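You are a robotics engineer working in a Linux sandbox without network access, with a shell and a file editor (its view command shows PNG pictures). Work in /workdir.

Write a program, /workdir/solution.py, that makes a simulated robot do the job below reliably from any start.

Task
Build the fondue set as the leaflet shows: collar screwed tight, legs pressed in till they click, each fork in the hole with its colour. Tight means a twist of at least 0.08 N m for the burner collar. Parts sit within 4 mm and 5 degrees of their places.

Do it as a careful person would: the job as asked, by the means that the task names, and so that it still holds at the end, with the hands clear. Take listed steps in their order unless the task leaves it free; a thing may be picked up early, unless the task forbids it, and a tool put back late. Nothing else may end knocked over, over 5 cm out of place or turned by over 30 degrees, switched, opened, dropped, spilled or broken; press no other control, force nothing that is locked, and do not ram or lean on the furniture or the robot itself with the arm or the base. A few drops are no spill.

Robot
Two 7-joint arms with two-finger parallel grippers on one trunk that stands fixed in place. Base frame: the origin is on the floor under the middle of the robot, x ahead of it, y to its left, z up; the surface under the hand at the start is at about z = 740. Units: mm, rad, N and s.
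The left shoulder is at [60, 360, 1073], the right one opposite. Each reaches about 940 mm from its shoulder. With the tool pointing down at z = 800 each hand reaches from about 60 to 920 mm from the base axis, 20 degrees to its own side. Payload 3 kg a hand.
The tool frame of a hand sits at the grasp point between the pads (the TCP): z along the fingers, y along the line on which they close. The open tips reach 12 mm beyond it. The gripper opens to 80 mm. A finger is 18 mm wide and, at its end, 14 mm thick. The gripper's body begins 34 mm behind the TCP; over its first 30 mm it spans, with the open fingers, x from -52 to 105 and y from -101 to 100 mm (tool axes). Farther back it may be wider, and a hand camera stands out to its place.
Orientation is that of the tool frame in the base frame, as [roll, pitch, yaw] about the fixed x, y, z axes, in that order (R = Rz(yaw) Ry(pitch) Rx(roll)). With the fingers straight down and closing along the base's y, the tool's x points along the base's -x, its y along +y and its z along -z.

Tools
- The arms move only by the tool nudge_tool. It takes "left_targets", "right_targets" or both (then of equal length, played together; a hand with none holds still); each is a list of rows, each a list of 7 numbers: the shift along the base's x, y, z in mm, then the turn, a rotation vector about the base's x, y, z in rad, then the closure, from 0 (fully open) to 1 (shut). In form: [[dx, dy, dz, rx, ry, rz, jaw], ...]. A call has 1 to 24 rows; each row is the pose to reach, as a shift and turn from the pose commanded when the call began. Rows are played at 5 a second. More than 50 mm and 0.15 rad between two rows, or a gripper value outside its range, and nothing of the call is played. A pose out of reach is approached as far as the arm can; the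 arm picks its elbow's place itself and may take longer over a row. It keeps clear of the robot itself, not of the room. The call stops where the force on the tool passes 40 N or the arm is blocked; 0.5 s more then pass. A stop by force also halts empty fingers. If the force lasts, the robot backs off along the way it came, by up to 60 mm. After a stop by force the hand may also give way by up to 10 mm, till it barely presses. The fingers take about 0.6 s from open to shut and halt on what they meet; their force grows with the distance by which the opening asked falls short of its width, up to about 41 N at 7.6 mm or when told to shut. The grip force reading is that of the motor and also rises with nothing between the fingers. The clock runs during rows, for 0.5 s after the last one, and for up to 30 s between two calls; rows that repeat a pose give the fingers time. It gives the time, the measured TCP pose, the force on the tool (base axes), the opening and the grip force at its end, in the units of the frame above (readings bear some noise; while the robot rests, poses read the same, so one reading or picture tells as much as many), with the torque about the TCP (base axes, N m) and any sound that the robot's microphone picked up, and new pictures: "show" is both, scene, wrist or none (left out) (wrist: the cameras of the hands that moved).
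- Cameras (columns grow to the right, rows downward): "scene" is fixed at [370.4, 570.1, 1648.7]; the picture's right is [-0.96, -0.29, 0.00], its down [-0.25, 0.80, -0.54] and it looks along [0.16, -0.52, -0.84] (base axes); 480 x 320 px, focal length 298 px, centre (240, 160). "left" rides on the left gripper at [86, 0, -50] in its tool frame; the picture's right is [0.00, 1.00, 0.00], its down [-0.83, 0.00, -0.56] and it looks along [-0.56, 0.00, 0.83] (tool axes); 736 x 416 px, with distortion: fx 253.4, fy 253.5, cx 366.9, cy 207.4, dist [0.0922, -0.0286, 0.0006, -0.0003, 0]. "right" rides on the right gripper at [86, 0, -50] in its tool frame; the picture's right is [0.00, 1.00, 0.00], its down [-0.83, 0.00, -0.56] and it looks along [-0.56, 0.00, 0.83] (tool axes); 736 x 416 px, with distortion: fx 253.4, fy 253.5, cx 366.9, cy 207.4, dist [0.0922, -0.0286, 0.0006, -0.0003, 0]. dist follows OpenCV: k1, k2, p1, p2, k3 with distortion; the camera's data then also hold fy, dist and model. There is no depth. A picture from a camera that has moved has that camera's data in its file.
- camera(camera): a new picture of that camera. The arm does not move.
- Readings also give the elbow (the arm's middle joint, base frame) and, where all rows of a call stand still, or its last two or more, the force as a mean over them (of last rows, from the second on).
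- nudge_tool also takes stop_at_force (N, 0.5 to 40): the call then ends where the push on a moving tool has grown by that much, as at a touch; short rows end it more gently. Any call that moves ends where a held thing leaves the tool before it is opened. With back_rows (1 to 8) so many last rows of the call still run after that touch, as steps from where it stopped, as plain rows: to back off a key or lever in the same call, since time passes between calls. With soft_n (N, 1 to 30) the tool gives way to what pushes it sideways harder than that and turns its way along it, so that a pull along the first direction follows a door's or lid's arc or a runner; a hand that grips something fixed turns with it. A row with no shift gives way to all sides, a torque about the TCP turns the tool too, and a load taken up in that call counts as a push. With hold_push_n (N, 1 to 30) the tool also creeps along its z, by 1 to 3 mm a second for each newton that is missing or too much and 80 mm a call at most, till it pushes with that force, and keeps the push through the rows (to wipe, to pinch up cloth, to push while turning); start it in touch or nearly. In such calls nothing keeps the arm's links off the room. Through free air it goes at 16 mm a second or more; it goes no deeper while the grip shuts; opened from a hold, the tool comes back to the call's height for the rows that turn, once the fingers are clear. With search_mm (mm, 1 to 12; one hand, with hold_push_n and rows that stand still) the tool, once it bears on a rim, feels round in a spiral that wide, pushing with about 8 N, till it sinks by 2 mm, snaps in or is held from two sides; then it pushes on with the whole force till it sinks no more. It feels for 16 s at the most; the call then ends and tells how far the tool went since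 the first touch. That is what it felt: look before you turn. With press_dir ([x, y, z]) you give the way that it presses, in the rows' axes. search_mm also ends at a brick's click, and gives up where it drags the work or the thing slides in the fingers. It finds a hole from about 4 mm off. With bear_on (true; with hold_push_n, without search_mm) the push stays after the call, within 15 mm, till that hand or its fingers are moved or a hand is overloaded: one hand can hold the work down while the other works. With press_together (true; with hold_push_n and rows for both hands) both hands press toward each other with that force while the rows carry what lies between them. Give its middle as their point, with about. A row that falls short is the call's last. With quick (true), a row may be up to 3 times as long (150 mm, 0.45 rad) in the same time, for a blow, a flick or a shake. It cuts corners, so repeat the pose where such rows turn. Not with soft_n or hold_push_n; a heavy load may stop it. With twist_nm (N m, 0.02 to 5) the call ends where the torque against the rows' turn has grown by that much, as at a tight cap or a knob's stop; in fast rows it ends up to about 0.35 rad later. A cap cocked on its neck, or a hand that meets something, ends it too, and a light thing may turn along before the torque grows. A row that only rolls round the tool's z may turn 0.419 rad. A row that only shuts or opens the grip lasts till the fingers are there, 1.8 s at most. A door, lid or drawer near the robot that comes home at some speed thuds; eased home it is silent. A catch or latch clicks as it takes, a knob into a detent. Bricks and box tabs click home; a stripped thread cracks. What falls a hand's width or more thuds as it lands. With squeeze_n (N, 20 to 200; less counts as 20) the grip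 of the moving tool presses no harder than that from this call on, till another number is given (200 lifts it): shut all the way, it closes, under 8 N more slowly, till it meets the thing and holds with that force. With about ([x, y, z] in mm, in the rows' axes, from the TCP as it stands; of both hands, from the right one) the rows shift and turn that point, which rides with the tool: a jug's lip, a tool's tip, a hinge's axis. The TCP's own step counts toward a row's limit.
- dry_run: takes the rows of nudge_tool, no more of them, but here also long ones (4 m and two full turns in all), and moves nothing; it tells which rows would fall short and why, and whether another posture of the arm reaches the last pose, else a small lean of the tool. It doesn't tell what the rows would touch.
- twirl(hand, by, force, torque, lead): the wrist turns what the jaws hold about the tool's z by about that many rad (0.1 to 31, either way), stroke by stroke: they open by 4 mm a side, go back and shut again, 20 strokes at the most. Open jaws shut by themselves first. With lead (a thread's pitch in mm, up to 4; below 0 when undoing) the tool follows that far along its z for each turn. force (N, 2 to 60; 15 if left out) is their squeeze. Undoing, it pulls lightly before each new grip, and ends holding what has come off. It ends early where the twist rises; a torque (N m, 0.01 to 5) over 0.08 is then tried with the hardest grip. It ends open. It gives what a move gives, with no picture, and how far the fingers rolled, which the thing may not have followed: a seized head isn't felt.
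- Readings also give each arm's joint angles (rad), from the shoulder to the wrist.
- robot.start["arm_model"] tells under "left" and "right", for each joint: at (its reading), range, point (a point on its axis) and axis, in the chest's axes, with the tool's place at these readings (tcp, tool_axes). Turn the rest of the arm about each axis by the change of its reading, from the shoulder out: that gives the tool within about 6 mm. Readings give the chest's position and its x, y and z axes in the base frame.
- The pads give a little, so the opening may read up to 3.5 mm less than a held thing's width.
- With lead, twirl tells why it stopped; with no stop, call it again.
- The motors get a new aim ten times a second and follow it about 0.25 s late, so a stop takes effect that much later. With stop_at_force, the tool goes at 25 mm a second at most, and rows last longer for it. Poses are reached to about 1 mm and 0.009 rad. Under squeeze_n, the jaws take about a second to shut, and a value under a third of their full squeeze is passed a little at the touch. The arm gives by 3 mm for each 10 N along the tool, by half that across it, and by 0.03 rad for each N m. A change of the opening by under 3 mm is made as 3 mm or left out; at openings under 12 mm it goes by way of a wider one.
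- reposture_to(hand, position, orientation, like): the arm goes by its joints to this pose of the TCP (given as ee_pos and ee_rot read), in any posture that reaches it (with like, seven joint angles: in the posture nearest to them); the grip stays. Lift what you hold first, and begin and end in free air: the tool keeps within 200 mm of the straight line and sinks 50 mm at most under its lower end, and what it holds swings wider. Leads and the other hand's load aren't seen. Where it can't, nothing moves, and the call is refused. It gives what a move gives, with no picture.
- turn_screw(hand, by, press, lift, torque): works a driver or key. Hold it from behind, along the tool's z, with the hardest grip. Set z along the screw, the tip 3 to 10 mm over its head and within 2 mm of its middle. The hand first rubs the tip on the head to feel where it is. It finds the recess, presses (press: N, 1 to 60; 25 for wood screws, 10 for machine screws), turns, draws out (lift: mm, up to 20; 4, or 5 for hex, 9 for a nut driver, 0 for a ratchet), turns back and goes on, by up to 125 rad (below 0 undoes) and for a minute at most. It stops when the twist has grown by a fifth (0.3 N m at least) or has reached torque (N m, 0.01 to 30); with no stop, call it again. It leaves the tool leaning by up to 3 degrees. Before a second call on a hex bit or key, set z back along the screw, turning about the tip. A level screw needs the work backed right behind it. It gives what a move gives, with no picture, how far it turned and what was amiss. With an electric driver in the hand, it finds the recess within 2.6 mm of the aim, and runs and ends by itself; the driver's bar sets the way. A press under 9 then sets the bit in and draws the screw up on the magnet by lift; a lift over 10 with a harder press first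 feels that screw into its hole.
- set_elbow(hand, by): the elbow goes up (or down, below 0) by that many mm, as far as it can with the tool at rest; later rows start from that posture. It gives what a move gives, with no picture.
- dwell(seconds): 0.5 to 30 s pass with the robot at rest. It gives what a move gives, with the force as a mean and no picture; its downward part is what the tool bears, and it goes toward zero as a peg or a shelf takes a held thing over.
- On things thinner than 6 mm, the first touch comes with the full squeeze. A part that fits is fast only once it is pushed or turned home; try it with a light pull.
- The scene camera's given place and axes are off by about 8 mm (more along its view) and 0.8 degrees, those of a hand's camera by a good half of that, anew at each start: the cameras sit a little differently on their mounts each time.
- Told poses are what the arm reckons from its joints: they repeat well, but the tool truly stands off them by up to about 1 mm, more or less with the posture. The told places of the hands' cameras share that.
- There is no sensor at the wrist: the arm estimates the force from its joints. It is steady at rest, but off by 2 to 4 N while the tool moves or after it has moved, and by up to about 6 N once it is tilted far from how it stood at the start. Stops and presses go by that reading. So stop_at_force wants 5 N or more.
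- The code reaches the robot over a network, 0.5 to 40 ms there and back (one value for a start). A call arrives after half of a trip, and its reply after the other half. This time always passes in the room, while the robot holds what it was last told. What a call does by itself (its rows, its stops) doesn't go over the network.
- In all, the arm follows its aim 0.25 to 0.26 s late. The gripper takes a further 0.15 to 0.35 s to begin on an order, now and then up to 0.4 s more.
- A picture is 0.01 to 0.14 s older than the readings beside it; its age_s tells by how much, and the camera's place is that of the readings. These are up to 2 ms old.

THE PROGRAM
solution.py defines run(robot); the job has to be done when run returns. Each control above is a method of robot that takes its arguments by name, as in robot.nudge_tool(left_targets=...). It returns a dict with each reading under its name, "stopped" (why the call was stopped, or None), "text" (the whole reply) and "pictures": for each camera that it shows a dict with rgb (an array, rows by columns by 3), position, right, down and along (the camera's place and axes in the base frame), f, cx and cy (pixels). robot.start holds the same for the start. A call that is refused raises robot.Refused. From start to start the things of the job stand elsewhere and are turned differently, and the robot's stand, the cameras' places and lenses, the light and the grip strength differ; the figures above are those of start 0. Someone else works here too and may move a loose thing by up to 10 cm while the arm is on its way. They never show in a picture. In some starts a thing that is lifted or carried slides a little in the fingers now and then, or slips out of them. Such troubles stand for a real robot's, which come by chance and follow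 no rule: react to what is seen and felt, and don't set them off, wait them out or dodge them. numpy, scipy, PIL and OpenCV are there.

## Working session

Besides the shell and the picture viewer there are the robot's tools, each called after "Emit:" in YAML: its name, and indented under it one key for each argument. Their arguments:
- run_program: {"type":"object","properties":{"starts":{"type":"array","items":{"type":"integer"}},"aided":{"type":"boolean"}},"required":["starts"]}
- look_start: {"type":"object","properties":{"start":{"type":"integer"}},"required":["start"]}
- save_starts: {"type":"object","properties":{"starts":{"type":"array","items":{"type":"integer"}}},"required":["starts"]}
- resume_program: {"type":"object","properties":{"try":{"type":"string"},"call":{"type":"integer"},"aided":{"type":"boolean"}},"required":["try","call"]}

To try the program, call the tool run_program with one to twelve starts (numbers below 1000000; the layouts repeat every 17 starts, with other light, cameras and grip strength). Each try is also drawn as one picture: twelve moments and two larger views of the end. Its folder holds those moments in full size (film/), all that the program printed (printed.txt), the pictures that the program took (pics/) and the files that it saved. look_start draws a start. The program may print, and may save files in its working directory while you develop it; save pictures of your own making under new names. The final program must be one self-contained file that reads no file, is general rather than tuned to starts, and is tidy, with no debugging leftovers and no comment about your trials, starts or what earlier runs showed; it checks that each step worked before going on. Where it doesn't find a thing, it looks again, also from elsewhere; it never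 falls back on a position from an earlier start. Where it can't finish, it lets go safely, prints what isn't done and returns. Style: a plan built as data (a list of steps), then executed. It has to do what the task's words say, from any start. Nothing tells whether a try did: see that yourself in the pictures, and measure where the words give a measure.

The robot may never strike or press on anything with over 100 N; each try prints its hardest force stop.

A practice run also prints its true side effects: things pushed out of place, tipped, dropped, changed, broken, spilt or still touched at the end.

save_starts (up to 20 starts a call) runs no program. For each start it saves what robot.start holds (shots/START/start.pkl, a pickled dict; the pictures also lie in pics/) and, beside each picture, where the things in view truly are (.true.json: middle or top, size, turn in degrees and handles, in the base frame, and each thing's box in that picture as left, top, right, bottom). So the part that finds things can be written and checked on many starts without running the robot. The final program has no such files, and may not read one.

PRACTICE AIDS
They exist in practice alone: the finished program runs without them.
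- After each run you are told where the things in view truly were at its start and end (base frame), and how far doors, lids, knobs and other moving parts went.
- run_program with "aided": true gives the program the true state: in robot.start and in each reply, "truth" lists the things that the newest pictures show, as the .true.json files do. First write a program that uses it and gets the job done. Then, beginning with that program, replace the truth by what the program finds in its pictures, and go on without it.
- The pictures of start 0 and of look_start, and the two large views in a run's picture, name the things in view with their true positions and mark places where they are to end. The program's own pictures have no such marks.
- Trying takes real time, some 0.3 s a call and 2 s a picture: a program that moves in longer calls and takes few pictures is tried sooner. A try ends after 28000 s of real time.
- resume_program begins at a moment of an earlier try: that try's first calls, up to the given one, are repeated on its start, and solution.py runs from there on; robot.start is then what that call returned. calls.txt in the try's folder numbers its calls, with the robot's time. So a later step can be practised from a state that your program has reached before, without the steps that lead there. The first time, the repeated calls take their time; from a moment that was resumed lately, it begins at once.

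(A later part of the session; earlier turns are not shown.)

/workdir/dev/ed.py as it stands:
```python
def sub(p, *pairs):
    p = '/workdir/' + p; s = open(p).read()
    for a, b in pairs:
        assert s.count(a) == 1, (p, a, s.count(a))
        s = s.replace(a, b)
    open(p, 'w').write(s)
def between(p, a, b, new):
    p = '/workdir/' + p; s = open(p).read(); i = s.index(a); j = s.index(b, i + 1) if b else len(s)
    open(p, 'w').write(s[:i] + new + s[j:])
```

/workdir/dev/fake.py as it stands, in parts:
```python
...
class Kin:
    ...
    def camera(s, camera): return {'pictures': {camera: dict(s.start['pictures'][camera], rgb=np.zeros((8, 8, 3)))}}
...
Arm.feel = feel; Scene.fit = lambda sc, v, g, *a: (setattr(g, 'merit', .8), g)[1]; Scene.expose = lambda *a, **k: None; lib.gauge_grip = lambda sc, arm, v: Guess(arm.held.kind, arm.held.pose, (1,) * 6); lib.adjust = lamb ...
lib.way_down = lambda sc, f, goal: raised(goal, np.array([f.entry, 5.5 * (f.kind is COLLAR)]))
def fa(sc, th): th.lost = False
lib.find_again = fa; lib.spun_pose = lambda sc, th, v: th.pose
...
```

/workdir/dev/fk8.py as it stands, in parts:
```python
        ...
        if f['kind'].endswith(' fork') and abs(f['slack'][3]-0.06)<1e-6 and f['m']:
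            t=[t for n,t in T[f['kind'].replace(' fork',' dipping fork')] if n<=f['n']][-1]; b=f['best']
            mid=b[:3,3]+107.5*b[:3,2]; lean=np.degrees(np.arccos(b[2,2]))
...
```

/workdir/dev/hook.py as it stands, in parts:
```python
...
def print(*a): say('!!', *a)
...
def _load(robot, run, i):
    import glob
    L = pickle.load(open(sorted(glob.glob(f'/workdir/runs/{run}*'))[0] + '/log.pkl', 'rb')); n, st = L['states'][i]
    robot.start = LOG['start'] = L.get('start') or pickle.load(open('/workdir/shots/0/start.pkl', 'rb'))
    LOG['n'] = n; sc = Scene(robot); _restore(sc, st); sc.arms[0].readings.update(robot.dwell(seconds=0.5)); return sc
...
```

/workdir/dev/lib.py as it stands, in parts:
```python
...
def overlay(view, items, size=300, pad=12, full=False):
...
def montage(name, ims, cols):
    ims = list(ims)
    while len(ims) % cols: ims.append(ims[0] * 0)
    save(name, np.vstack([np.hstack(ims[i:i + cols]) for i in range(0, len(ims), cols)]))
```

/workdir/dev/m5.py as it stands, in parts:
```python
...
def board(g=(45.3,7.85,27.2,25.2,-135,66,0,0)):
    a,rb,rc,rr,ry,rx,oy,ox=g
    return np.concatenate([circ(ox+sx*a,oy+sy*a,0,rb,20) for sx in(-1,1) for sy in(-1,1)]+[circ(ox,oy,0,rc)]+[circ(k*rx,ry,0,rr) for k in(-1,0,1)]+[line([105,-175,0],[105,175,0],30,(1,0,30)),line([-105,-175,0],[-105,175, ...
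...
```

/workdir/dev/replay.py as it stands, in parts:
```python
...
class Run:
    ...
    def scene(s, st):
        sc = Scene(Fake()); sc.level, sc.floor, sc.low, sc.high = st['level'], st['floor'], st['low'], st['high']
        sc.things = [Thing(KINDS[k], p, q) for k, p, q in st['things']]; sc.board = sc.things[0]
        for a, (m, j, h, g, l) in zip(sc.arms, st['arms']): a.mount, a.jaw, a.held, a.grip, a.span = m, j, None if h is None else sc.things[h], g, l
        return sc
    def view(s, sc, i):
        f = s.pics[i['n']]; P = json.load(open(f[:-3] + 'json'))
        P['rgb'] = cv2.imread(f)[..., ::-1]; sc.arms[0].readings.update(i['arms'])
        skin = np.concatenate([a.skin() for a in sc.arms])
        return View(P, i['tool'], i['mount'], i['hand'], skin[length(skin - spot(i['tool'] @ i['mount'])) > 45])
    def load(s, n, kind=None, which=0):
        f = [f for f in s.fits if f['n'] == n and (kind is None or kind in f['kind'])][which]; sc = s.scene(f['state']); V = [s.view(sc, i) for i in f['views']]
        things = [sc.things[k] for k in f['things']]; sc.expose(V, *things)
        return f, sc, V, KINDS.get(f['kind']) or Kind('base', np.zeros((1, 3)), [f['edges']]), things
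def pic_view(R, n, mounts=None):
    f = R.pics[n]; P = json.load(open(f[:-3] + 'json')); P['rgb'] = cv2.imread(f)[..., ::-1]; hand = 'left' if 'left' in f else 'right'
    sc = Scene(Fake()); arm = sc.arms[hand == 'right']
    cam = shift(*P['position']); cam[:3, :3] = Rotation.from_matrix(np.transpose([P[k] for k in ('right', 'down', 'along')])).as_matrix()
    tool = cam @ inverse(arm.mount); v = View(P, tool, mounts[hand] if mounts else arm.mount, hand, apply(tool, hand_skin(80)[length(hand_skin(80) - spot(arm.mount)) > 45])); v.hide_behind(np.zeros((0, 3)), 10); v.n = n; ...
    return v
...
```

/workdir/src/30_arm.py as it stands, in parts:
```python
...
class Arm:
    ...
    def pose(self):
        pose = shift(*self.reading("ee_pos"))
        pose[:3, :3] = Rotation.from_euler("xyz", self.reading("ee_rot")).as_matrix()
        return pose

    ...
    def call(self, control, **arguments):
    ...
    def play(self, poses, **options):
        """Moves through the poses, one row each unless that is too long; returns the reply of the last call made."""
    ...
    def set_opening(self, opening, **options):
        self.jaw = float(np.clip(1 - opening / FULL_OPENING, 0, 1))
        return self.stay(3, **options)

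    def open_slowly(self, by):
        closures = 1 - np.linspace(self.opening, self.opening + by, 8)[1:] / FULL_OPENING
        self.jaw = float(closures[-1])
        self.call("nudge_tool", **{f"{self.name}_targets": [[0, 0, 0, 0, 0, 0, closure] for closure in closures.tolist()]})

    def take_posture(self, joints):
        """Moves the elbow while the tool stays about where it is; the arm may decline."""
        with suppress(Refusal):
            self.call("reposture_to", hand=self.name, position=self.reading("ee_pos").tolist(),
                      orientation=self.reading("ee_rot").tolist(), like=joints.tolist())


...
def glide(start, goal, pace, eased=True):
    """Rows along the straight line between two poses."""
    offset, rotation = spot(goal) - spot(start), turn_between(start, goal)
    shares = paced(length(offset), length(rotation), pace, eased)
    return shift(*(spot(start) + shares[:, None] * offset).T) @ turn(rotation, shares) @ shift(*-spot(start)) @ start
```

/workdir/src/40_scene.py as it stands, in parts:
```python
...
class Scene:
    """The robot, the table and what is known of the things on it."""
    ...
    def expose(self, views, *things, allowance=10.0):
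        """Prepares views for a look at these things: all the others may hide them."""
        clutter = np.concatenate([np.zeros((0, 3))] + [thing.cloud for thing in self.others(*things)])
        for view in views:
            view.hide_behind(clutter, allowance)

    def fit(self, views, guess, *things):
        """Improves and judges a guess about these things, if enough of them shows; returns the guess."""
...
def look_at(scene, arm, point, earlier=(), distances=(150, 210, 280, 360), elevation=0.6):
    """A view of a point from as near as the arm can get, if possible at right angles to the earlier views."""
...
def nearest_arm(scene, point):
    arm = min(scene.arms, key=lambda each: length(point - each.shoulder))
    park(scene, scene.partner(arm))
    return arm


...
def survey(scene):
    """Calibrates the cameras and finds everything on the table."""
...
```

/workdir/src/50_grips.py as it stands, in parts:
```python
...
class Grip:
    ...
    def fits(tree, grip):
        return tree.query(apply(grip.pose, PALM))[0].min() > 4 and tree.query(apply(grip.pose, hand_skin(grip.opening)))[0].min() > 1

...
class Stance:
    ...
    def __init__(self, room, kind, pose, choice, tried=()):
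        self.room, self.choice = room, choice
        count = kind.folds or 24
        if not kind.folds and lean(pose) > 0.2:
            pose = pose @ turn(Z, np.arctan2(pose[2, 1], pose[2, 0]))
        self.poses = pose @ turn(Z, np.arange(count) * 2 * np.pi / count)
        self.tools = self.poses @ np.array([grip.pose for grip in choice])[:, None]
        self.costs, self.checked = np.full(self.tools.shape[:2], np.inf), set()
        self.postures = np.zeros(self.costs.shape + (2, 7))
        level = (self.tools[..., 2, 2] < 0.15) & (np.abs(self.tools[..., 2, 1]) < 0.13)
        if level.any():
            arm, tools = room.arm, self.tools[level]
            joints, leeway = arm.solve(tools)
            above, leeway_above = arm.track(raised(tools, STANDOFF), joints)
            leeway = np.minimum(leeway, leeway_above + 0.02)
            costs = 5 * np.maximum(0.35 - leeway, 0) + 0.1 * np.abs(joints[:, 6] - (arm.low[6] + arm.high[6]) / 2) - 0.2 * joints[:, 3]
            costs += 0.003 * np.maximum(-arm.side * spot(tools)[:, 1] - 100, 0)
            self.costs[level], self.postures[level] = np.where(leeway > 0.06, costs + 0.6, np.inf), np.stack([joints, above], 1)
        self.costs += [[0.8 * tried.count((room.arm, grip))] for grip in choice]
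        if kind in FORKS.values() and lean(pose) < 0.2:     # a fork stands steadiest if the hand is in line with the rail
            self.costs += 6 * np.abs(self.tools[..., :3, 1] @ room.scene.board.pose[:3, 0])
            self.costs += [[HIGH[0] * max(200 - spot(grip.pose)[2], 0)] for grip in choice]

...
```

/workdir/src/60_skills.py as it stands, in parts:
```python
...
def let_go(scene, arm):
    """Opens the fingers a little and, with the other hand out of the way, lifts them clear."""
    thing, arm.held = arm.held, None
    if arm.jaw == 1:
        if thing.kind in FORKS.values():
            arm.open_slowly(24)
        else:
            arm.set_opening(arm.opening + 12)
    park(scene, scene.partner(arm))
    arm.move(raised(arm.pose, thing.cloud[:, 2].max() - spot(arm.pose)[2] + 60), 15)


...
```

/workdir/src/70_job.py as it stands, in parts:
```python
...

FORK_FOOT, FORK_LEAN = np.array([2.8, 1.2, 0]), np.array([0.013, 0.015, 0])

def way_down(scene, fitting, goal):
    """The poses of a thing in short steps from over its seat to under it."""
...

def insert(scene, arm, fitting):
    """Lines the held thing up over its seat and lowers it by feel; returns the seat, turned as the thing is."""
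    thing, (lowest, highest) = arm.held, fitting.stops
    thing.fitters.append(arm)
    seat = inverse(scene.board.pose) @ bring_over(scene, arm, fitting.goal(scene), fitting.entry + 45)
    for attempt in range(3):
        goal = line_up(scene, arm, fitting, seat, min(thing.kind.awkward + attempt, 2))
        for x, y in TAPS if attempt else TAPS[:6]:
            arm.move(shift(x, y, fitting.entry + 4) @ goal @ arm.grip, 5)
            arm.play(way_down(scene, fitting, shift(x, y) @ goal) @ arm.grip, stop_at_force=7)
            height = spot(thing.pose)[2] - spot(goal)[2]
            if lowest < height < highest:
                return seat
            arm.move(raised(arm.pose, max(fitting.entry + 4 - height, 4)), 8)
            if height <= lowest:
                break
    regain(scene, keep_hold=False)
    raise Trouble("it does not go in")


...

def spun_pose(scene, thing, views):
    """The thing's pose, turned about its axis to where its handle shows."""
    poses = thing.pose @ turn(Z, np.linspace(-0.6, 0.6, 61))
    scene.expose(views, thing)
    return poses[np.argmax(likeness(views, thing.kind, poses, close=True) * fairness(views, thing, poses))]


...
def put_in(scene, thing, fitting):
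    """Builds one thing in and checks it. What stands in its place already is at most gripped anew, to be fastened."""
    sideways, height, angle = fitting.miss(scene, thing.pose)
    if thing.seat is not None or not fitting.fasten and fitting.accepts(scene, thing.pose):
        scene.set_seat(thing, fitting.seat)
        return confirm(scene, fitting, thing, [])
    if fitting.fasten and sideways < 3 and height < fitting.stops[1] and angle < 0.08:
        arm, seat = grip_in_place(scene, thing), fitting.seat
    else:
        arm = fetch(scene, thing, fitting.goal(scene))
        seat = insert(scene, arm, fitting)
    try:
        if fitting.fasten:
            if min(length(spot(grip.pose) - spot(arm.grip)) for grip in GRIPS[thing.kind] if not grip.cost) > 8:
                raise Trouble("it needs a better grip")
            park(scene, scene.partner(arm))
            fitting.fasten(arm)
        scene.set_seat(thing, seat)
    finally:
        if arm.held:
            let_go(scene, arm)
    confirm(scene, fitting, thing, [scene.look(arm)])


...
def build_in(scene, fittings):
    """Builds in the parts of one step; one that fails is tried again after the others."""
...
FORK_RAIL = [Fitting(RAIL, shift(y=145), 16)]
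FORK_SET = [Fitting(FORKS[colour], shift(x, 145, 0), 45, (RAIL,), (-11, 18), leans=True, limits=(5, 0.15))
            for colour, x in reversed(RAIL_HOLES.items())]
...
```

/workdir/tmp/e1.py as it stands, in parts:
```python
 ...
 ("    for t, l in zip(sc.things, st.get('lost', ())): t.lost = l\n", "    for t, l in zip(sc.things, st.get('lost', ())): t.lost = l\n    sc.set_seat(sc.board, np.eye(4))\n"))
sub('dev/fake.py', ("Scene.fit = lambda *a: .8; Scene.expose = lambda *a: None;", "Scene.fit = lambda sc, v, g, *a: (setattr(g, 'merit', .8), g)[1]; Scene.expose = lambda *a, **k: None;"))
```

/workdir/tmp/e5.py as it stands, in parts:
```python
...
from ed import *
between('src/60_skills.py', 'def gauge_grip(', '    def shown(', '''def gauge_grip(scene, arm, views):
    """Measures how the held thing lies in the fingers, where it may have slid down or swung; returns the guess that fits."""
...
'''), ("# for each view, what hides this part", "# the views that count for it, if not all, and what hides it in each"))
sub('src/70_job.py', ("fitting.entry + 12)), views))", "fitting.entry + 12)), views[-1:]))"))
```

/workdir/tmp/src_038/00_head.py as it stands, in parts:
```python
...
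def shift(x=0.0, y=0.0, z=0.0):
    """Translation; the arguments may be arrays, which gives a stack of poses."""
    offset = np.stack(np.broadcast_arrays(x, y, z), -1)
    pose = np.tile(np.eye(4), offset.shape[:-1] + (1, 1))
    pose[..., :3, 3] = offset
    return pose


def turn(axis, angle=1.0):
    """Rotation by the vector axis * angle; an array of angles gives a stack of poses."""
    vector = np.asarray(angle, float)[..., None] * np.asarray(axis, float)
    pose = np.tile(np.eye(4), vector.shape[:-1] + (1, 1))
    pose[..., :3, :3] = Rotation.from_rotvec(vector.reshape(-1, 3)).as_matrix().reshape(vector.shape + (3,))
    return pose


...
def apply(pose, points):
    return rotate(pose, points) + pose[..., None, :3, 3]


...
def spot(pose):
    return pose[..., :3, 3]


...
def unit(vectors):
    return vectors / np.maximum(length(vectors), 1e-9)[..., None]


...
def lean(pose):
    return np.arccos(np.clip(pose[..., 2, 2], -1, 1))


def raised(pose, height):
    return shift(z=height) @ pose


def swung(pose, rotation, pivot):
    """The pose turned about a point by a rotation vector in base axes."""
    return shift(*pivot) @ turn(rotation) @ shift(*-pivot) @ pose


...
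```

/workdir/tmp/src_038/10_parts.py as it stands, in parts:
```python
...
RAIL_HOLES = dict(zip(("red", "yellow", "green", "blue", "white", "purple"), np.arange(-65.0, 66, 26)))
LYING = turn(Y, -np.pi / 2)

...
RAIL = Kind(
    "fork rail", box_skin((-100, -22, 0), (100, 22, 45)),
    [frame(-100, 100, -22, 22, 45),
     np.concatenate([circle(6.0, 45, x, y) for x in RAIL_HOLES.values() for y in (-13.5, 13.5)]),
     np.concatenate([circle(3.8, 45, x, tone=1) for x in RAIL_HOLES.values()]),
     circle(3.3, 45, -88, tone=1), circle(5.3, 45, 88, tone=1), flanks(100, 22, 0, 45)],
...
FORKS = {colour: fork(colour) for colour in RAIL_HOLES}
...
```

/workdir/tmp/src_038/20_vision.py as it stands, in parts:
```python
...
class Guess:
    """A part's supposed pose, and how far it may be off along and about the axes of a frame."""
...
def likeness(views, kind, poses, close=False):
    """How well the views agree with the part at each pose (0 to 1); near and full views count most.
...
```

```bash
cd /workdir/dev; cat > g4.py <<'EOF'
from replay import *
PLAY = 2.0
def leaning(slopes):
    """Poses of a fork, relative to its seat, that rests in its hole with these slopes along x and y."""
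    slopes = np.c_[slopes, np.zeros(len(slopes))]
    return shift(*(np.clip(slopes / 0.015, -1, 1) * PLAY + 45 * Z).T) @ turn(np.cross(Z, slopes)) @ shift(z=-45)
SL = np.stack(np.meshgrid(*[np.linspace(-0.1, 0.1, 41)] * 2), -1).reshape(-1, 2)
def gauge(sc, views, forks):
    for _ in range(2):
        for f in forks:
            sc.expose(views, f)
            poses = f.home @ leaning(SL); m = likeness(views, f.kind, poses, close=CLOSE); k = np.argmax(m)
            f.pose, f.m = poses[k], m[k]
            if FIT:
                g = sc.fit(views, Guess(f.kind, f.pose, (0.3, 0.3, 0.3, 0.006, 0.006, 0.001), frame=raised(f.pose, 45)), f); f.pose = g.best
CLOSE, FIT = int(os.environ.get('CLOSE', 0)), int(os.environ.get('FIT', 0)); E = []
for name in sys.argv[1:]:
    R = Run(name); f = R.fits[-1]; sc = R.scene(f['state']); T = R.log['truth']
    V = [R.view(sc, i) for i in f['views']][-2:]; last = max(R.pics); V.append(pic_view(R, last, {a.name: a.mount for a in sc.arms}))
    V = V[-int(os.environ.get('N', 2)):]
    forks = [t for t in sc.things if t.kind in FORKS.values()]
    for t in forks: t.home = t.pose = sc.board.pose @ shift(RAIL_HOLES[t.kind.name.split()[0]], 145, 0)
    t0 = time.time(); gauge(sc, V, forks); out = []
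    for t in forks:
        tr = T[t.kind.name.replace(' fork', ' dipping fork')][-1][1]; e = apply(t.pose, [(0, 0, 107.5)])[0, :2] - tr['centre'][:2]; E.append([*e, np.degrees(lean(t.pose)) - tr['tilt']])
        out.append(f"{tr['tilt']}:{np.degrees(lean(t.pose)):.1f}({e[0]:.1f},{e[1]:.1f}){t.m:.2f}")
    print(name[4:], [(spot(v.camera) - spot(forks[2].home)).round().astype(int).tolist() for v in V], *out, '%.0fs' % (time.time() - t0))
    if os.environ.get('SHOW'): montage('a', [overlay(v, [(t.kind, t.pose) for t in forks], 420) for v in V], len(V))
print(np.mean(E, 0), np.std(E, 0))
EOF
SHOW=1 python3 g4.py 040_start104 040_start109 040_start110 040_start111 040_start112 040_start113 039_start109 040_start105
```

```text
start104 [[-217, 0, 221], [-111, -214, 290]] 3:3.6(0.0,-0.0)0.61 3:4.8(-0.3,2.1)0.55 3:3.5(-0.9,-0.9)0.57 3:4.4(0.8,2.0)0.64 4:5.3(0.5,1.8)0.66 7:7.5(-0.0,-0.1)0.64 4s
start109 [[-195, 85, 221], [-201, -125, 290]] 3:3.7(0.4,-0.6)0.68 3:4.0(0.7,-0.3)0.50 3:3.5(1.1,-1.1)0.58 6:5.1(-0.5,-0.2)0.68 5:5.6(0.0,-1.0)0.67 4:4.9(0.6,-0.2)0.62 4s
start110 [[-217, 0, 220], [-163, -174, 292]] 3:3.7(-0.8,0.3)0.70 3:5.3(0.2,1.8)0.72 4:5.2(1.6,1.5)0.70 4:5.3(2.2,1.8)0.71 5:6.3(1.9,1.4)0.65 7:7.0(1.4,0.4)0.61 4s
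start111 [[-218, 1, 221], [228, -123, 289]] 4:5.3(0.3,-0.2)0.58 5:4.9(0.7,-3.5)0.40 4:5.0(0.1,-0.2)0.48 5:4.9(-1.6,-0.8)0.56 6:6.9(-0.7,0.7)0.38 3:3.6(-1.4,0.2)0.63 4s
start112 [[-212, -45, 221], [228, 124, 290]] 2:2.5(0.8,0.4)0.69 5:6.4(-1.8,1.1)0.25 5:2.5(1.8,-2.1)0.33 6:6.5(-1.7,-1.4)0.43 4:5.1(-2.3,-0.4)0.38 5:5.1(-1.1,-1.7)0.50 3s
start113 [[-212, -43, 221], [-163, -175, 290]] 4:4.4(-0.1,-0.2)0.68 4:6.3(-0.0,1.6)0.63 6:6.3(0.8,-0.1)0.60 6:6.1(0.5,-0.8)0.64 4:6.0(1.9,1.3)0.66 5:5.8(1.0,0.6)0.64 4s
start109 [[-212, -41, 221], [-162, -175, 290]] 3:3.2(0.4,-0.9)0.65 3:4.9(1.8,2.1)0.66 5:5.3(1.9,0.1)0.60 7:6.1(-1.0,-1.6)0.65 7:7.4(0.7,-0.1)0.54 7:6.8(1.0,-0.8)0.69 4s
start105 [[-217, 0, 221], [12, -247, 291]] 3:2.3(-2.0,0.1)0.66 6:5.5(-2.5,1.6)0.55 7:7.0(-1.5,-0.2)0.58 5:6.5(-1.5,2.2)0.54 3:6.0(-1.3,3.1)0.58 6:7.2(-1.2,0.8)0.64 4s
[0.01 0.2  0.68] [1.23 1.29 0.93]
```

View /workdir/tmp/a.png

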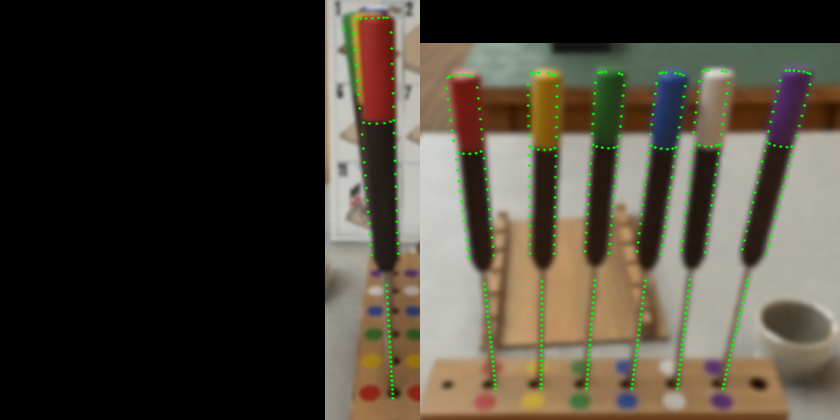

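```bash
cd /workdir; python3 - <<'EOF'
import sys; sys.path.insert(0,'dev')
from ed import *
between('src/70_job.py', 'FORK_FOOT, FORK_LEAN', 'def insert', '''def way_down(fitting, goal):
    """The poses of a thing in short steps from over its seat to under it; a fork is set down most softly."""
    slow_from = 3 if fitting.leans else -13
    return raised(goal, np.r_[np.arange(fitting.entry + 1.5, slow_from, -2.5), np.arange(slow_from, -13, -1.0)])


''')
sub('src/70_job.py',
("way_down(scene, fitting, shift(x, y) @ goal)", "way_down(fitting, shift(x, y) @ goal)"),
('''def spun_pose(''', '''PRY = [1.2]
def tip_over(scene, arm):
    """Leaves a fork nearly upright in its wide, square hole.

    It leans the least with its foot in the corner into which it falls. So, loose between the fingers, it is first
    tilted the other way, which levers its foot into that corner, and then tipped over.
    """
    start, foot, (along, across, _) = arm.pose, spot(arm.held.pose), scene.board.pose[:3, :3].T
    closing = start[:3, 1] * np.sign(start[:3, 1] @ (along + 0.1 * across))
    corner = along + across * np.sign(closing @ across)
    arm.play([swung(start, 0.014 * np.cross(corner, Z), foot)])
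    arm.set_opening(22)
    lever, slack = (spot(start) - foot)[2] / FORK_DEPTH - 1, (arm.opening - 12.4) / 2 * closing
    fallen, levered, tipped = (side * (FORK_PLAY + lever * (FORK_PLAY - side * aside)) * corner for side, aside in ((-1, 0), (-1, PRY[0]), (1, 1.0)))
    deeper = unit(start[:3, 2] * (1, 1, 0)) * max(spot(arm.grip)[0] - 5, 0)
    for offset in (fallen, fallen + deeper, levered - slack + deeper, tipped + slack + deeper, tipped + deeper):
        arm.play(glide(arm.pose, shift(*offset) @ start, 4))
        TRACE(arm)


def spun_pose('''),
('''            fitting.fasten(arm)
''', '''            fitting.fasten(arm)
        if fitting.leans:
            tip_over(scene, arm)
'''),
("shift(x, 145, 0), 45, (RAIL,)", "shift(x, 145, 0), FORK_DEPTH, (RAIL,)"))
sub('src/10_parts.py', ("LYING = turn", "FORK_DEPTH, FORK_PLAY = 45.0, 2.0       # of a fork's hole; the play is that to each of its four sides\nLYING = turn"))
sub('src/60_skills.py', ('''        if thing.kind in FORKS.values():
            arm.open_slowly(24)
        else:
            arm.set_opening(arm.opening + 12)
''', '''        arm.set_opening(arm.opening + 12)
'''))
between('src/30_arm.py', '    def open_slowly', '    def take_posture', '')
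sub('src/50_grips.py', ('''     # a fork stands steadiest if the hand is in line with the rail
            self.costs += 6 * np.abs(self.tools[..., :3, 1] @ room.scene.board.pose[:3, 0])
''', '''     # to tip a fork over, the pads should face a corner of its hole
            self.costs += 6 * np.abs(self.tools[..., :3, 1] @ (room.scene.board.pose @ turn(Z, -np.pi / 6))[:3, 0])
'''))
sub('dev/fake.py', ("lambda sc, f, goal: raised", "lambda f, goal: raised"), ("def fa(sc, th)", "lib.TRACE = lambda arm: None\ndef fa(sc, th)"))
EOF
grep -n "24 if" src/*.py; cat > dev/x_corner.py <<'EOF'
def TRACE(arm): arm.call('camera', camera=arm.name) if False else arm.robot.camera(camera=arm.name)
def dev_run(robot):
    k = int(abs(robot.start['left_ee_pos'][0] + robot.start['right_ee_pos'][1]) * 10) % 4
    sc = Scene(robot); survey(sc)
    build_in(sc, FORK_RAIL)
    build_in(sc, FORK_SET)
    p = apply(sc.board.pose, [(0, 145, 120)])[0]
    arm = nearest_arm(sc, p); look_at(sc, arm, p, (), (300, 360))
EOF
cat > tmp/x_res.py <<'EOF'
def TRACE(arm): pass
def dev_run(robot):
    sc = _load(robot, '040_start113', 14); build_in(sc, FORK_SET[:NF])
NF = 3
EOF
dev/build.sh dev/hook.py tmp/x_res.py; python3 -c "
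import pickle
L=pickle.load(open('runs/040_start113/log.pkl','rb')); print({k:v[0] for k,v in L['states'].items()}); print([n for n,t in L['truth']['purple dipping fork']][-40:])"
```

```text
2259 solution.py
{13: 69, 14: 97, 15: 167, 16: 229, 17: 291, 18: 353, 19: 394}
[399, 400, 401, 402, 403, 404, 405, 406, 407, 408, 409, 410, 411, 412, 413, 414, 415, 416, 417, 418, 419, 420, 421, 422, 423, 424, 425, 426, 427, 428, 429, 430, 431, 432, 433, 434, 435, 436, 437, 438]
```

```bash
cd /workdir && ls && wc -l src/*.py solution.py && cat dev/build.sh && cat tmp/x_res.py && cat src/70_job.py
```

```text
__pycache__
dev
pics
runs
shots
solution.py
src
start0
tmp
   118 src/00_head.py
   205 src/10_parts.py
   367 src/20_vision.py
   204 src/30_arm.py
   337 src/40_scene.py
   228 src/50_grips.py
   134 src/55_fallen.py
   218 src/60_skills.py
   347 src/70_job.py
  2259 solution.py
  4417 total
#!/bin/bash
# usage: build.sh [extra dev files...]
cd /workdir; cat src/*.py "$@" > solution.py; python3 -m py_compile solution.py && wc -l solution.py
def TRACE(arm): pass
def dev_run(robot):
    sc = _load(robot, '040_start113', 14); build_in(sc, FORK_SET[:NF])
NF = 3


# ------------------------------------------------------------------------------------------ assembly

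@dataclass(eq=False)
class Fitting:
    """Where a part belongs and how it gets there."""
    kind: Kind
    seat: np.ndarray                # the part's place in the board's frame
    entry: float                    # how far above that it is clear of what takes it
    base: tuple = (BOARD,)          # the parts on which it is lined up
    stops: tuple = (-4, 3)          # between which heights above its seat it comes to rest if it has gone in
    fasten: callable = None
    leans: bool = False             # its hole leaves it so much play that it does not stay upright
    limits: tuple = (3, 0.06)       # how far it may be off, sideways and in angle

    def goal(self, scene):
        return scene.board.pose @ self.seat

    def occupant(self, scene):
        return next((thing for thing in scene.built(self.kind) if length(spot(thing.seat) - spot(self.seat)) < 1), None)

    def miss(self, scene, pose):
        """How far a pose is from the seat: sideways, in height and in angle."""
        off, folds = inverse(self.goal(scene)) @ pose, self.kind.folds
        yaw = np.angle(np.exp(1j * folds * heading(off))) / folds if folds and not self.fasten else 0
        return length(spot(off)[:2]), spot(off)[2], np.hypot(lean(off), yaw)

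    def accepts(self, scene, pose):
        sideways, height, angle = self.miss(scene, pose)
        return sideways < self.limits[0] and abs(height) < 3 + 2 * self.leans and angle < self.limits[1]


def gauge_base(scene, fitting, views):
    """A guess about the board's pose, as told by the parts on which the fitting builds."""
    board, parts = scene.board, scene.built(*fitting.base)
    edges = [np.c_[apply(part.seat, part.kind.edges[:, :3]), rotate(part.seat, part.kind.edges[:, 3:6]),
                   rotate(part.seat, part.kind.edges[:, 6:9]), part.kind.edges[:, 9:]] for part in parts]
    base = Kind("base", np.concatenate([apply(part.seat, part.kind.skin) for part in parts]), edges,
                [(colour, apply(part.seat, points)) for part in parts for colour, points in part.kind.swatches])
    track(scene, board, views[:1], 2)
    guess = scene.fit(views, Guess(base, board.pose, (1.5, 1.5, 0.7, 0.003, 0.003, 0.01)), *parts)
    if guess.refuted(LIKELY):
        guess.change[:] = 0
        if len(views) > 2 and track(scene, board, views, least=LIKELY).refuted(LIKELY - 0.1 * board.doubts):
            board.lost, board.doubts = True, board.doubts + 1
            raise Trouble("the board is not where it was")
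    return guess


def line_up(scene, arm, fitting, seat, helpings):
    """Brings the held thing just over its seat by eye; returns the seat's pose.

    The other hand lends so many views, and more where the thing or its base is hard to make out.
    """
    thing, helper, goal, views = arm.held, scene.partner(arm), scene.board.pose @ seat, []
    for _ in range(5):
        views = [scene.look(arm)] + [scene.look(helper) for _ in views[1:2]]
        with suppress(Refusal):
            while len(views) <= helpings:
                views.append(look_at(scene, helper, spot(raised(goal, fitting.entry + 12)), views[-1:]))
        for view in views[1:]:
            view.slack = 3 * view.slack
        held, base = gauge_grip(scene, arm, views), gauge_base(scene, fitting, views)
        if held.refuted(LIKELY + 0.08 * (len(views) == 2)) or base.refuted(LIKELY):
            if helpings < 2:
                helpings += 1
                continue
        elif len(views) > 1:
            adjust(views, [held, base], (1.8, 1.3, 1.0))
            arm.finds_held_at(held.best)
        goal = base.best @ seat
        off = inverse(raised(goal, fitting.entry + 7)) @ thing.pose
        if length(spot(off) * (1, 1, 0.5)) < 2.5 and lean(off) < 0.03:
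            break
        arm.move(raised(goal @ arm.grip, fitting.entry + 7), 10)
    return goal


TAPS = np.r_[[np.zeros(3)], hoop(1.0, 0, 5), hoop(1.9, 0, 8)][:, :2]       # where the way in is felt for


def way_down(fitting, goal):
    """The poses of a thing in short steps from over its seat to under it; a fork is set down most softly."""
    slow_from = 3 if fitting.leans else -13
    return raised(goal, np.r_[np.arange(fitting.entry + 1.5, slow_from, -2.5), np.arange(slow_from, -13, -1.0)])


def insert(scene, arm, fitting):
    """Lines the held thing up over its seat and lowers it by feel; returns the seat, turned as the thing is."""
    thing, (lowest, highest) = arm.held, fitting.stops
    thing.fitters.append(arm)
    seat = inverse(scene.board.pose) @ bring_over(scene, arm, fitting.goal(scene), fitting.entry + 45)
    for attempt in range(3):
        goal = line_up(scene, arm, fitting, seat, min(thing.kind.awkward + attempt, 2))
        for x, y in TAPS if attempt else TAPS[:6]:
            arm.move(shift(x, y, fitting.entry + 4) @ goal @ arm.grip, 5)
            arm.play(way_down(fitting, shift(x, y) @ goal) @ arm.grip, stop_at_force=7)
            height = spot(thing.pose)[2] - spot(goal)[2]
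            if lowest < height < highest:
                return seat
            arm.move(raised(arm.pose, max(fitting.entry + 4 - height, 4)), 8)
            if height <= lowest:
                break
    regain(scene, keep_hold=False)
    raise Trouble("it does not go in")


def screw_tight(arm):
    """Screws the collar down till the twist stops it twice running."""
    collar, arm.held, stops = arm.held, None, 0
    try:
        for _ in range(5):
            reply = arm.call("twirl", hand=arm.name, by=22, force=20, torque=0.15, lead=3)
            stops = stops + 1 if "twist at the wrist rose" in reply["text"] else 0
            if stops == 2:
                return
        raise Trouble("it does not get tight")
    finally:
        arm.held, arm.jaw = collar, 1 - arm.opening / FULL_OPENING


def press_home(arm):
    """Presses a leg down till it clicks; without a click, a light pull tells whether it is fast."""
    def clicked():
        return "snap" in arm.sounds or "click" in arm.sounds

    arm.stay(8, hold_push_n=30, press_dir=[0, 0, -1])
    if not clicked():
        arm.feel(raised(arm.pose, -26), 38, 2)
    arm.ease_off()
    if not clicked():
        start = arm.pose
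        fast = arm.feel(raised(start, 7), 6, 1)
        arm.feel(start, 6, 2)
        if not fast:
            raise Trouble("it does not click")


PRY = [1.2]
def tip_over(scene, arm):
    """Leaves a fork nearly upright in its wide, square hole.

    It leans the least with its foot in the corner into which it falls. So, loose between the fingers, it is first
    tilted the other way, which levers its foot into that corner, and then tipped over.
    """
    start, foot, (along, across, _) = arm.pose, spot(arm.held.pose), scene.board.pose[:3, :3].T
    closing = start[:3, 1] * np.sign(start[:3, 1] @ (along + 0.1 * across))
    corner = along + across * np.sign(closing @ across)
    arm.play([swung(start, 0.014 * np.cross(corner, Z), foot)])
    arm.set_opening(22)
    lever, slack = (spot(start) - foot)[2] / FORK_DEPTH - 1, (arm.opening - 12.4) / 2 * closing
    fallen, levered, tipped = (side * (FORK_PLAY + lever * (FORK_PLAY - side * aside)) * corner for side, aside in ((-1, 0), (-1, PRY[0]), (1, 1.0)))
    deeper = unit(start[:3, 2] * (1, 1, 0)) * max(spot(arm.grip)[0] - 5, 0)
    for offset in (fallen, fallen + deeper, levered - slack + deeper, tipped + slack + deeper, tipped + deeper):
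        arm.play(glide(arm.pose, shift(*offset) @ start, 4))
        TRACE(arm)


def spun_pose(scene, thing, views):
    """The thing's pose, turned about its axis to where its handle shows."""
    poses = thing.pose @ turn(Z, np.linspace(-0.6, 0.6, 61))
    scene.expose(views, thing)
    return poses[np.argmax(likeness(views, thing.kind, poses, close=True) * fairness(views, thing, poses))]


def confirm(scene, fitting, thing, views):
    """Checks by eye that a thing sits in its place; where the views leave doubt, it adds some from other sides."""
    for extra in range(4):
        if len(views) > fitting.leans:
            track(scene, scene.board, views, 2)
            if fitting.leans:
                guess = Guess(thing.kind, thing.pose, (1, 1, 1.5, 0.06, 0.06, 0.01), frame=raised(thing.pose, fitting.entry / 2))
            else:
                pose = spun_pose(scene, thing, views) if thing.kind is POT else thing.pose
                guess = Guess(thing.kind, pose, (2, 2, 2, 0.03, 0.03, 0.16 if fitting.fasten else 0.05))
            present = (scene.fit(views, guess, thing).merit or 0) > PRESENT - 0.03 * extra
            if present and fitting.accepts(scene, guess.best):
                return scene.set_seat(thing, thing.seat @ turn(Z, guess.change[5]))
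        if extra < 3:
            views = views[-2:] + [look_at(scene, nearest_arm(scene, thing.centre), thing.centre, views[-1:] * extra, (200, 260, 330))]
    scene.set_seat(thing, None)
    thing.pose, thing.lost = guess.best, not present
    raise Trouble("it does not sit right")


def fetch(scene, thing, goal):
    """Takes a thing up with a grip that suits its goal, by way of the table if need be; returns the arm."""
    for arm in scene.arms:
        if arm.held is thing:
            return arm
    for _ in range(6):
        try:
            (hold, stop), fallen = plan_carry(scene, thing, goal), False
        except Trouble:
            (hold, stop), fallen = plan_rescue(scene, thing), True
        pick(scene, thing, hold)
        if stop is None:
            return hold.arm
        set_down(scene, hold.arm, stop)
        if fallen:
            find_again(scene, thing)
    raise Trouble("no grip suits its place")


def grip_in_place(scene, thing):
    """Grips a thing where it stands; returns the arm."""
    hold = best_of(map(cheapest, stances(scene, thing, thing.pose)))
    if not hold:
        raise Trouble("no hand can take it")
    take_hold(scene, thing, hold)
    return hold.arm


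def put_in(scene, thing, fitting):
    """Builds one thing in and checks it. What stands in its place already is at most gripped anew, to be fastened."""
    sideways, height, angle = fitting.miss(scene, thing.pose)
    if thing.seat is not None or not fitting.fasten and fitting.accepts(scene, thing.pose):
        scene.set_seat(thing, fitting.seat)
        return confirm(scene, fitting, thing, [])
    if fitting.fasten and sideways < 3 and height < fitting.stops[1] and angle < 0.08:
        arm, seat = grip_in_place(scene, thing), fitting.seat
    else:
        arm = fetch(scene, thing, fitting.goal(scene))
        seat = insert(scene, arm, fitting)
    try:
        if fitting.fasten:
            if min(length(spot(grip.pose) - spot(arm.grip)) for grip in GRIPS[thing.kind] if not grip.cost) > 8:
                raise Trouble("it needs a better grip")
            park(scene, scene.partner(arm))
            fitting.fasten(arm)
        if fitting.leans:
            tip_over(scene, arm)
        scene.set_seat(thing, seat)
    finally:
        if arm.held:
            let_go(scene, arm)
    confirm(scene, fitting, thing, [scene.look(arm)])


def nearest(things, kind, goal):
    return min((thing for thing in things if thing.kind is kind and thing.seat is None), key=lambda thing: length(thing.centre - spot(goal)))


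def build_in(scene, fittings):
    """Builds in the parts of one step; one that fails is tried again after the others."""
    for last_turn in (len(fittings) == 1, True):
        for fitting in fittings:
            if not fitting.occupant(scene):
                with suppress(*[Trouble] * (not last_turn)):
                    persist(scene, put_in, nearest(scene.things, fitting.kind, fitting.goal(scene)), fitting)


def move_closer(scene, thing, goal, built):
    """Moves a thing to where it can still be fetched once the built things stand."""
    hold, stop = plan_carry(scene, thing, goal, built)
    if stop is not None:
        pick(scene, thing, hold)
        set_down(scene, hold.arm, stop)


def bring_near(scene, fittings):
    """Moves those parts of the coming steps to the front that the stand and the pot would bar the way to."""
    later = list(scene.things)
    for fitting in fittings:
        goal = fitting.goal(scene)
        thing = nearest(later, fitting.kind, goal)
        later.remove(thing)
        if fitting.kind in (BOWL, RAIL):
            with suppress(Trouble):
                persist(scene, move_closer, thing, goal, later, attempts=4)
        later.append(Thing(fitting.kind, goal, fitting.seat))


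def look_over(sights, scene, fittings):
    """Checks once more, looking at some points over the board, parts that only lie in their places; puts right what has come out."""
    views = []
    for point in apply(scene.board.pose, sights):
        for _ in range(2):
            with suppress(Trouble):
                views.append(look_at(scene, nearest_arm(scene, point), point, views[-1:], (260, 330, 400)))
    for fitting in fittings:
        with suppress(Trouble):
            confirm(scene, fitting, fitting.occupant(scene), views)
    build_in(scene, fittings)


# ---------------------------------------------------------------------------------------------- plan

@dataclass
class Step:
    title: str
    action: callable
    fittings: list = ()


LID = [Fitting(SNUFFER, shift(z=28.5), 7, (COLLAR,))]
LEGS = [Fitting(LEG, shift(x, y, -10), 10, stops=(-4, 5.5), fasten=press_home) for x, y in SOCKETS]
POT_RING = [Fitting(RING, shift(z=85), 12, (LEG,))]
CHEESE_POT = [Fitting(POT, shift(z=94.7) @ turn(Z, np.radians(-20)), 10, (RING,), (-9, 6))]
BOWLS = [Fitting(BOWL, shift(x, -135, -RECESS_DEPTH), 12) for x in (0, 66, -66)]
FORK_RAIL = [Fitting(RAIL, shift(y=145), 16)]
FORK_SET = [Fitting(FORKS[colour], shift(x, 145, 0), FORK_DEPTH, (RAIL,), (-11, 18), leans=True, limits=(5, 0.15))
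            for colour, x in reversed(RAIL_HOLES.items())]

PLAN = [
    Step("find the parts", lambda scene, _: survey(scene)),
    Step("set the burner bowl into the board", build_in, [Fitting(BURNER, shift(z=-RECESS_DEPTH), 12)]),
    Step("put the fuel cup into the burner bowl", build_in, [Fitting(CUP, shift(z=-8), 22, (BURNER,))]),
    Step("screw the collar tight", build_in, [Fitting(COLLAR, shift(z=9.5), 16, (BURNER, CUP), (3, 9), screw_tight)]),
    Step("put the snuffer on", build_in, LID),
    Step("bring far parts within reach", bring_near, LEGS + POT_RING + CHEESE_POT + BOWLS + FORK_RAIL),
    Step("press the legs in", build_in, LEGS),
    Step("see that the snuffer still sits", partial(look_over, [(0, 0, 40)]), LID),
    Step("lay the ring on the legs", build_in, POT_RING),
    Step("set the pot on the middle of the ring", build_in, [replace(CHEESE_POT[0], limits=(2.5, 0.05))]),
    Step("set the pickle bowls into the board", build_in, BOWLS),
    Step("set the fork rail on its pins", build_in, FORK_RAIL),
    Step("stand each fork in the hole of its colour", build_in, FORK_SET),
    Step("look the set over", partial(look_over, [(0, 145, 90), (0, -100, 40)]), CHEESE_POT + BOWLS + FORK_RAIL + FORK_SET),
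]


def withdraw(scene):
    """Leaves the hands empty and clear of the work."""
    for arm in scene.arms:
        with suppress(Trouble):
            if arm.held:
                put_aside(scene, arm)
            abandon(scene, arm)
            lift_clear(scene, arm)
    for arm in scene.arms:
        with suppress(Trouble):
            park(scene, arm)


def run(robot):
    scene = Scene(robot)
    for index, step in enumerate(PLAN):
        try:
            step.action(scene, step.fittings)
        except Exception as trouble:        # whatever it was, the hands still have to let go and get clear
            print(f"Stopped, because {trouble}. Not done:", "; ".join(step.title for step in PLAN[index:]))
            break
    else:
        print("The fondue set is built.")
    withdraw(scene)
```

Emit:
resume_program:
  try: "040_start113"
  call: 97
  aided: true

```text
start 113: the program ran to its end; ended at 8440 s after 3590 calls; force stops 0; side effects: none; picture: runs/041_start113/film.png
truly, at the start (base frame, mm): fondue board middle [660.0, -94.0, 761.0], turned -90.0 degrees; burner bowl middle [511.0, -352.0, 753.0], turned 50.0 degrees; fuel cup middle [501.0, -247.0, 756.0], turned 131.0 degrees; snuffer middle [482.0, -69.0, 753.0], turned 40.0 degrees; pot ring middle [510.0, -512.0, 748.0], turned -96.0 degrees; cheese pot middle [728.0, -382.0, 778.0], turned 91.0 degrees; fork rail middle [824.0, 198.0, 762.0], turned 95.0 degrees; red dipping fork middle [578.0, 252.0, 760.0], turned -83.0 degrees; yellow dipping fork middle [565.0, 354.0, 760.0], turned -83.0 degrees; green dipping fork middle [587.0, 185.0, 760.0], turned -83.0 degrees; blue dipping fork middle [569.0, 320.0, 760.0], turned -83.0 degrees; white dipping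 fork middle [582.0, 219.0, 760.0], turned -83.0 degrees; purple dipping fork middle [574.0, 286.0, 760.0], turned -83.0 degrees; pickle bowl middle [825.0, 52.0, 761.0], turned -114.0 degrees; pickle bowl middle [842.0, -82.0, 761.0], turned -133.0 degrees; pickle bowl middle [822.0, -185.0, 761.0], turned -69.0 degrees
truly, at the end (base frame, mm): fondue board middle [660.0, -94.0, 761.0], turned -90.0 degrees; burner bowl middle [511.0, -352.0, 753.0], turned 50.0 degrees; fuel cup middle [501.0, -247.0, 756.0], turned 131.0 degrees; snuffer middle [482.0, -69.0, 753.0], turned 40.0 degrees; pot ring middle [510.0, -512.0, 748.0], turned -96.0 degrees; cheese pot middle [728.0, -382.0, 778.0], turned 91.0 degrees; fork rail middle [660.0, 52.0, 788.0], turned -90.0 degrees; red dipping fork middle [578.0, 253.0, 760.0], turned -83.0 degrees; yellow dipping fork middle [565.0, 354.0, 760.0], turned -83.0 degrees; green dipping fork middle [586.0, 186.0, 760.0], turned -83.0 degrees; blue dipping fork middle [611.0, -559.0, 746.0], turned -1.0 degrees; white dipping fork middle [691.0, 59.0, 873.0], turned 67.0 degrees; purple dipping fork middle [732.0, 44.0, 873.0], turned 67.0 degrees; pickle bowl middle [825.0, 52.0, 761.0], turned -114.0 degrees; pickle bowl middle [842.0, -82.0, 761.0], turned -133.0 degrees; pickle bowl middle [822.0, -185.0, 761.0], turned -69.0 degrees
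.py", line 2211, in g
    r = f(*a, **k)
  File "solution.py", line 2036, in put_in
    seat = insert(scene, arm, fitting)
  File "solution.py", line 2211, in g
    r = f(*a, **k)
  File "solution.py", line 1917, in insert
    raise Trouble("it does not go in")
<run_path>.Trouble: it does not go in
```

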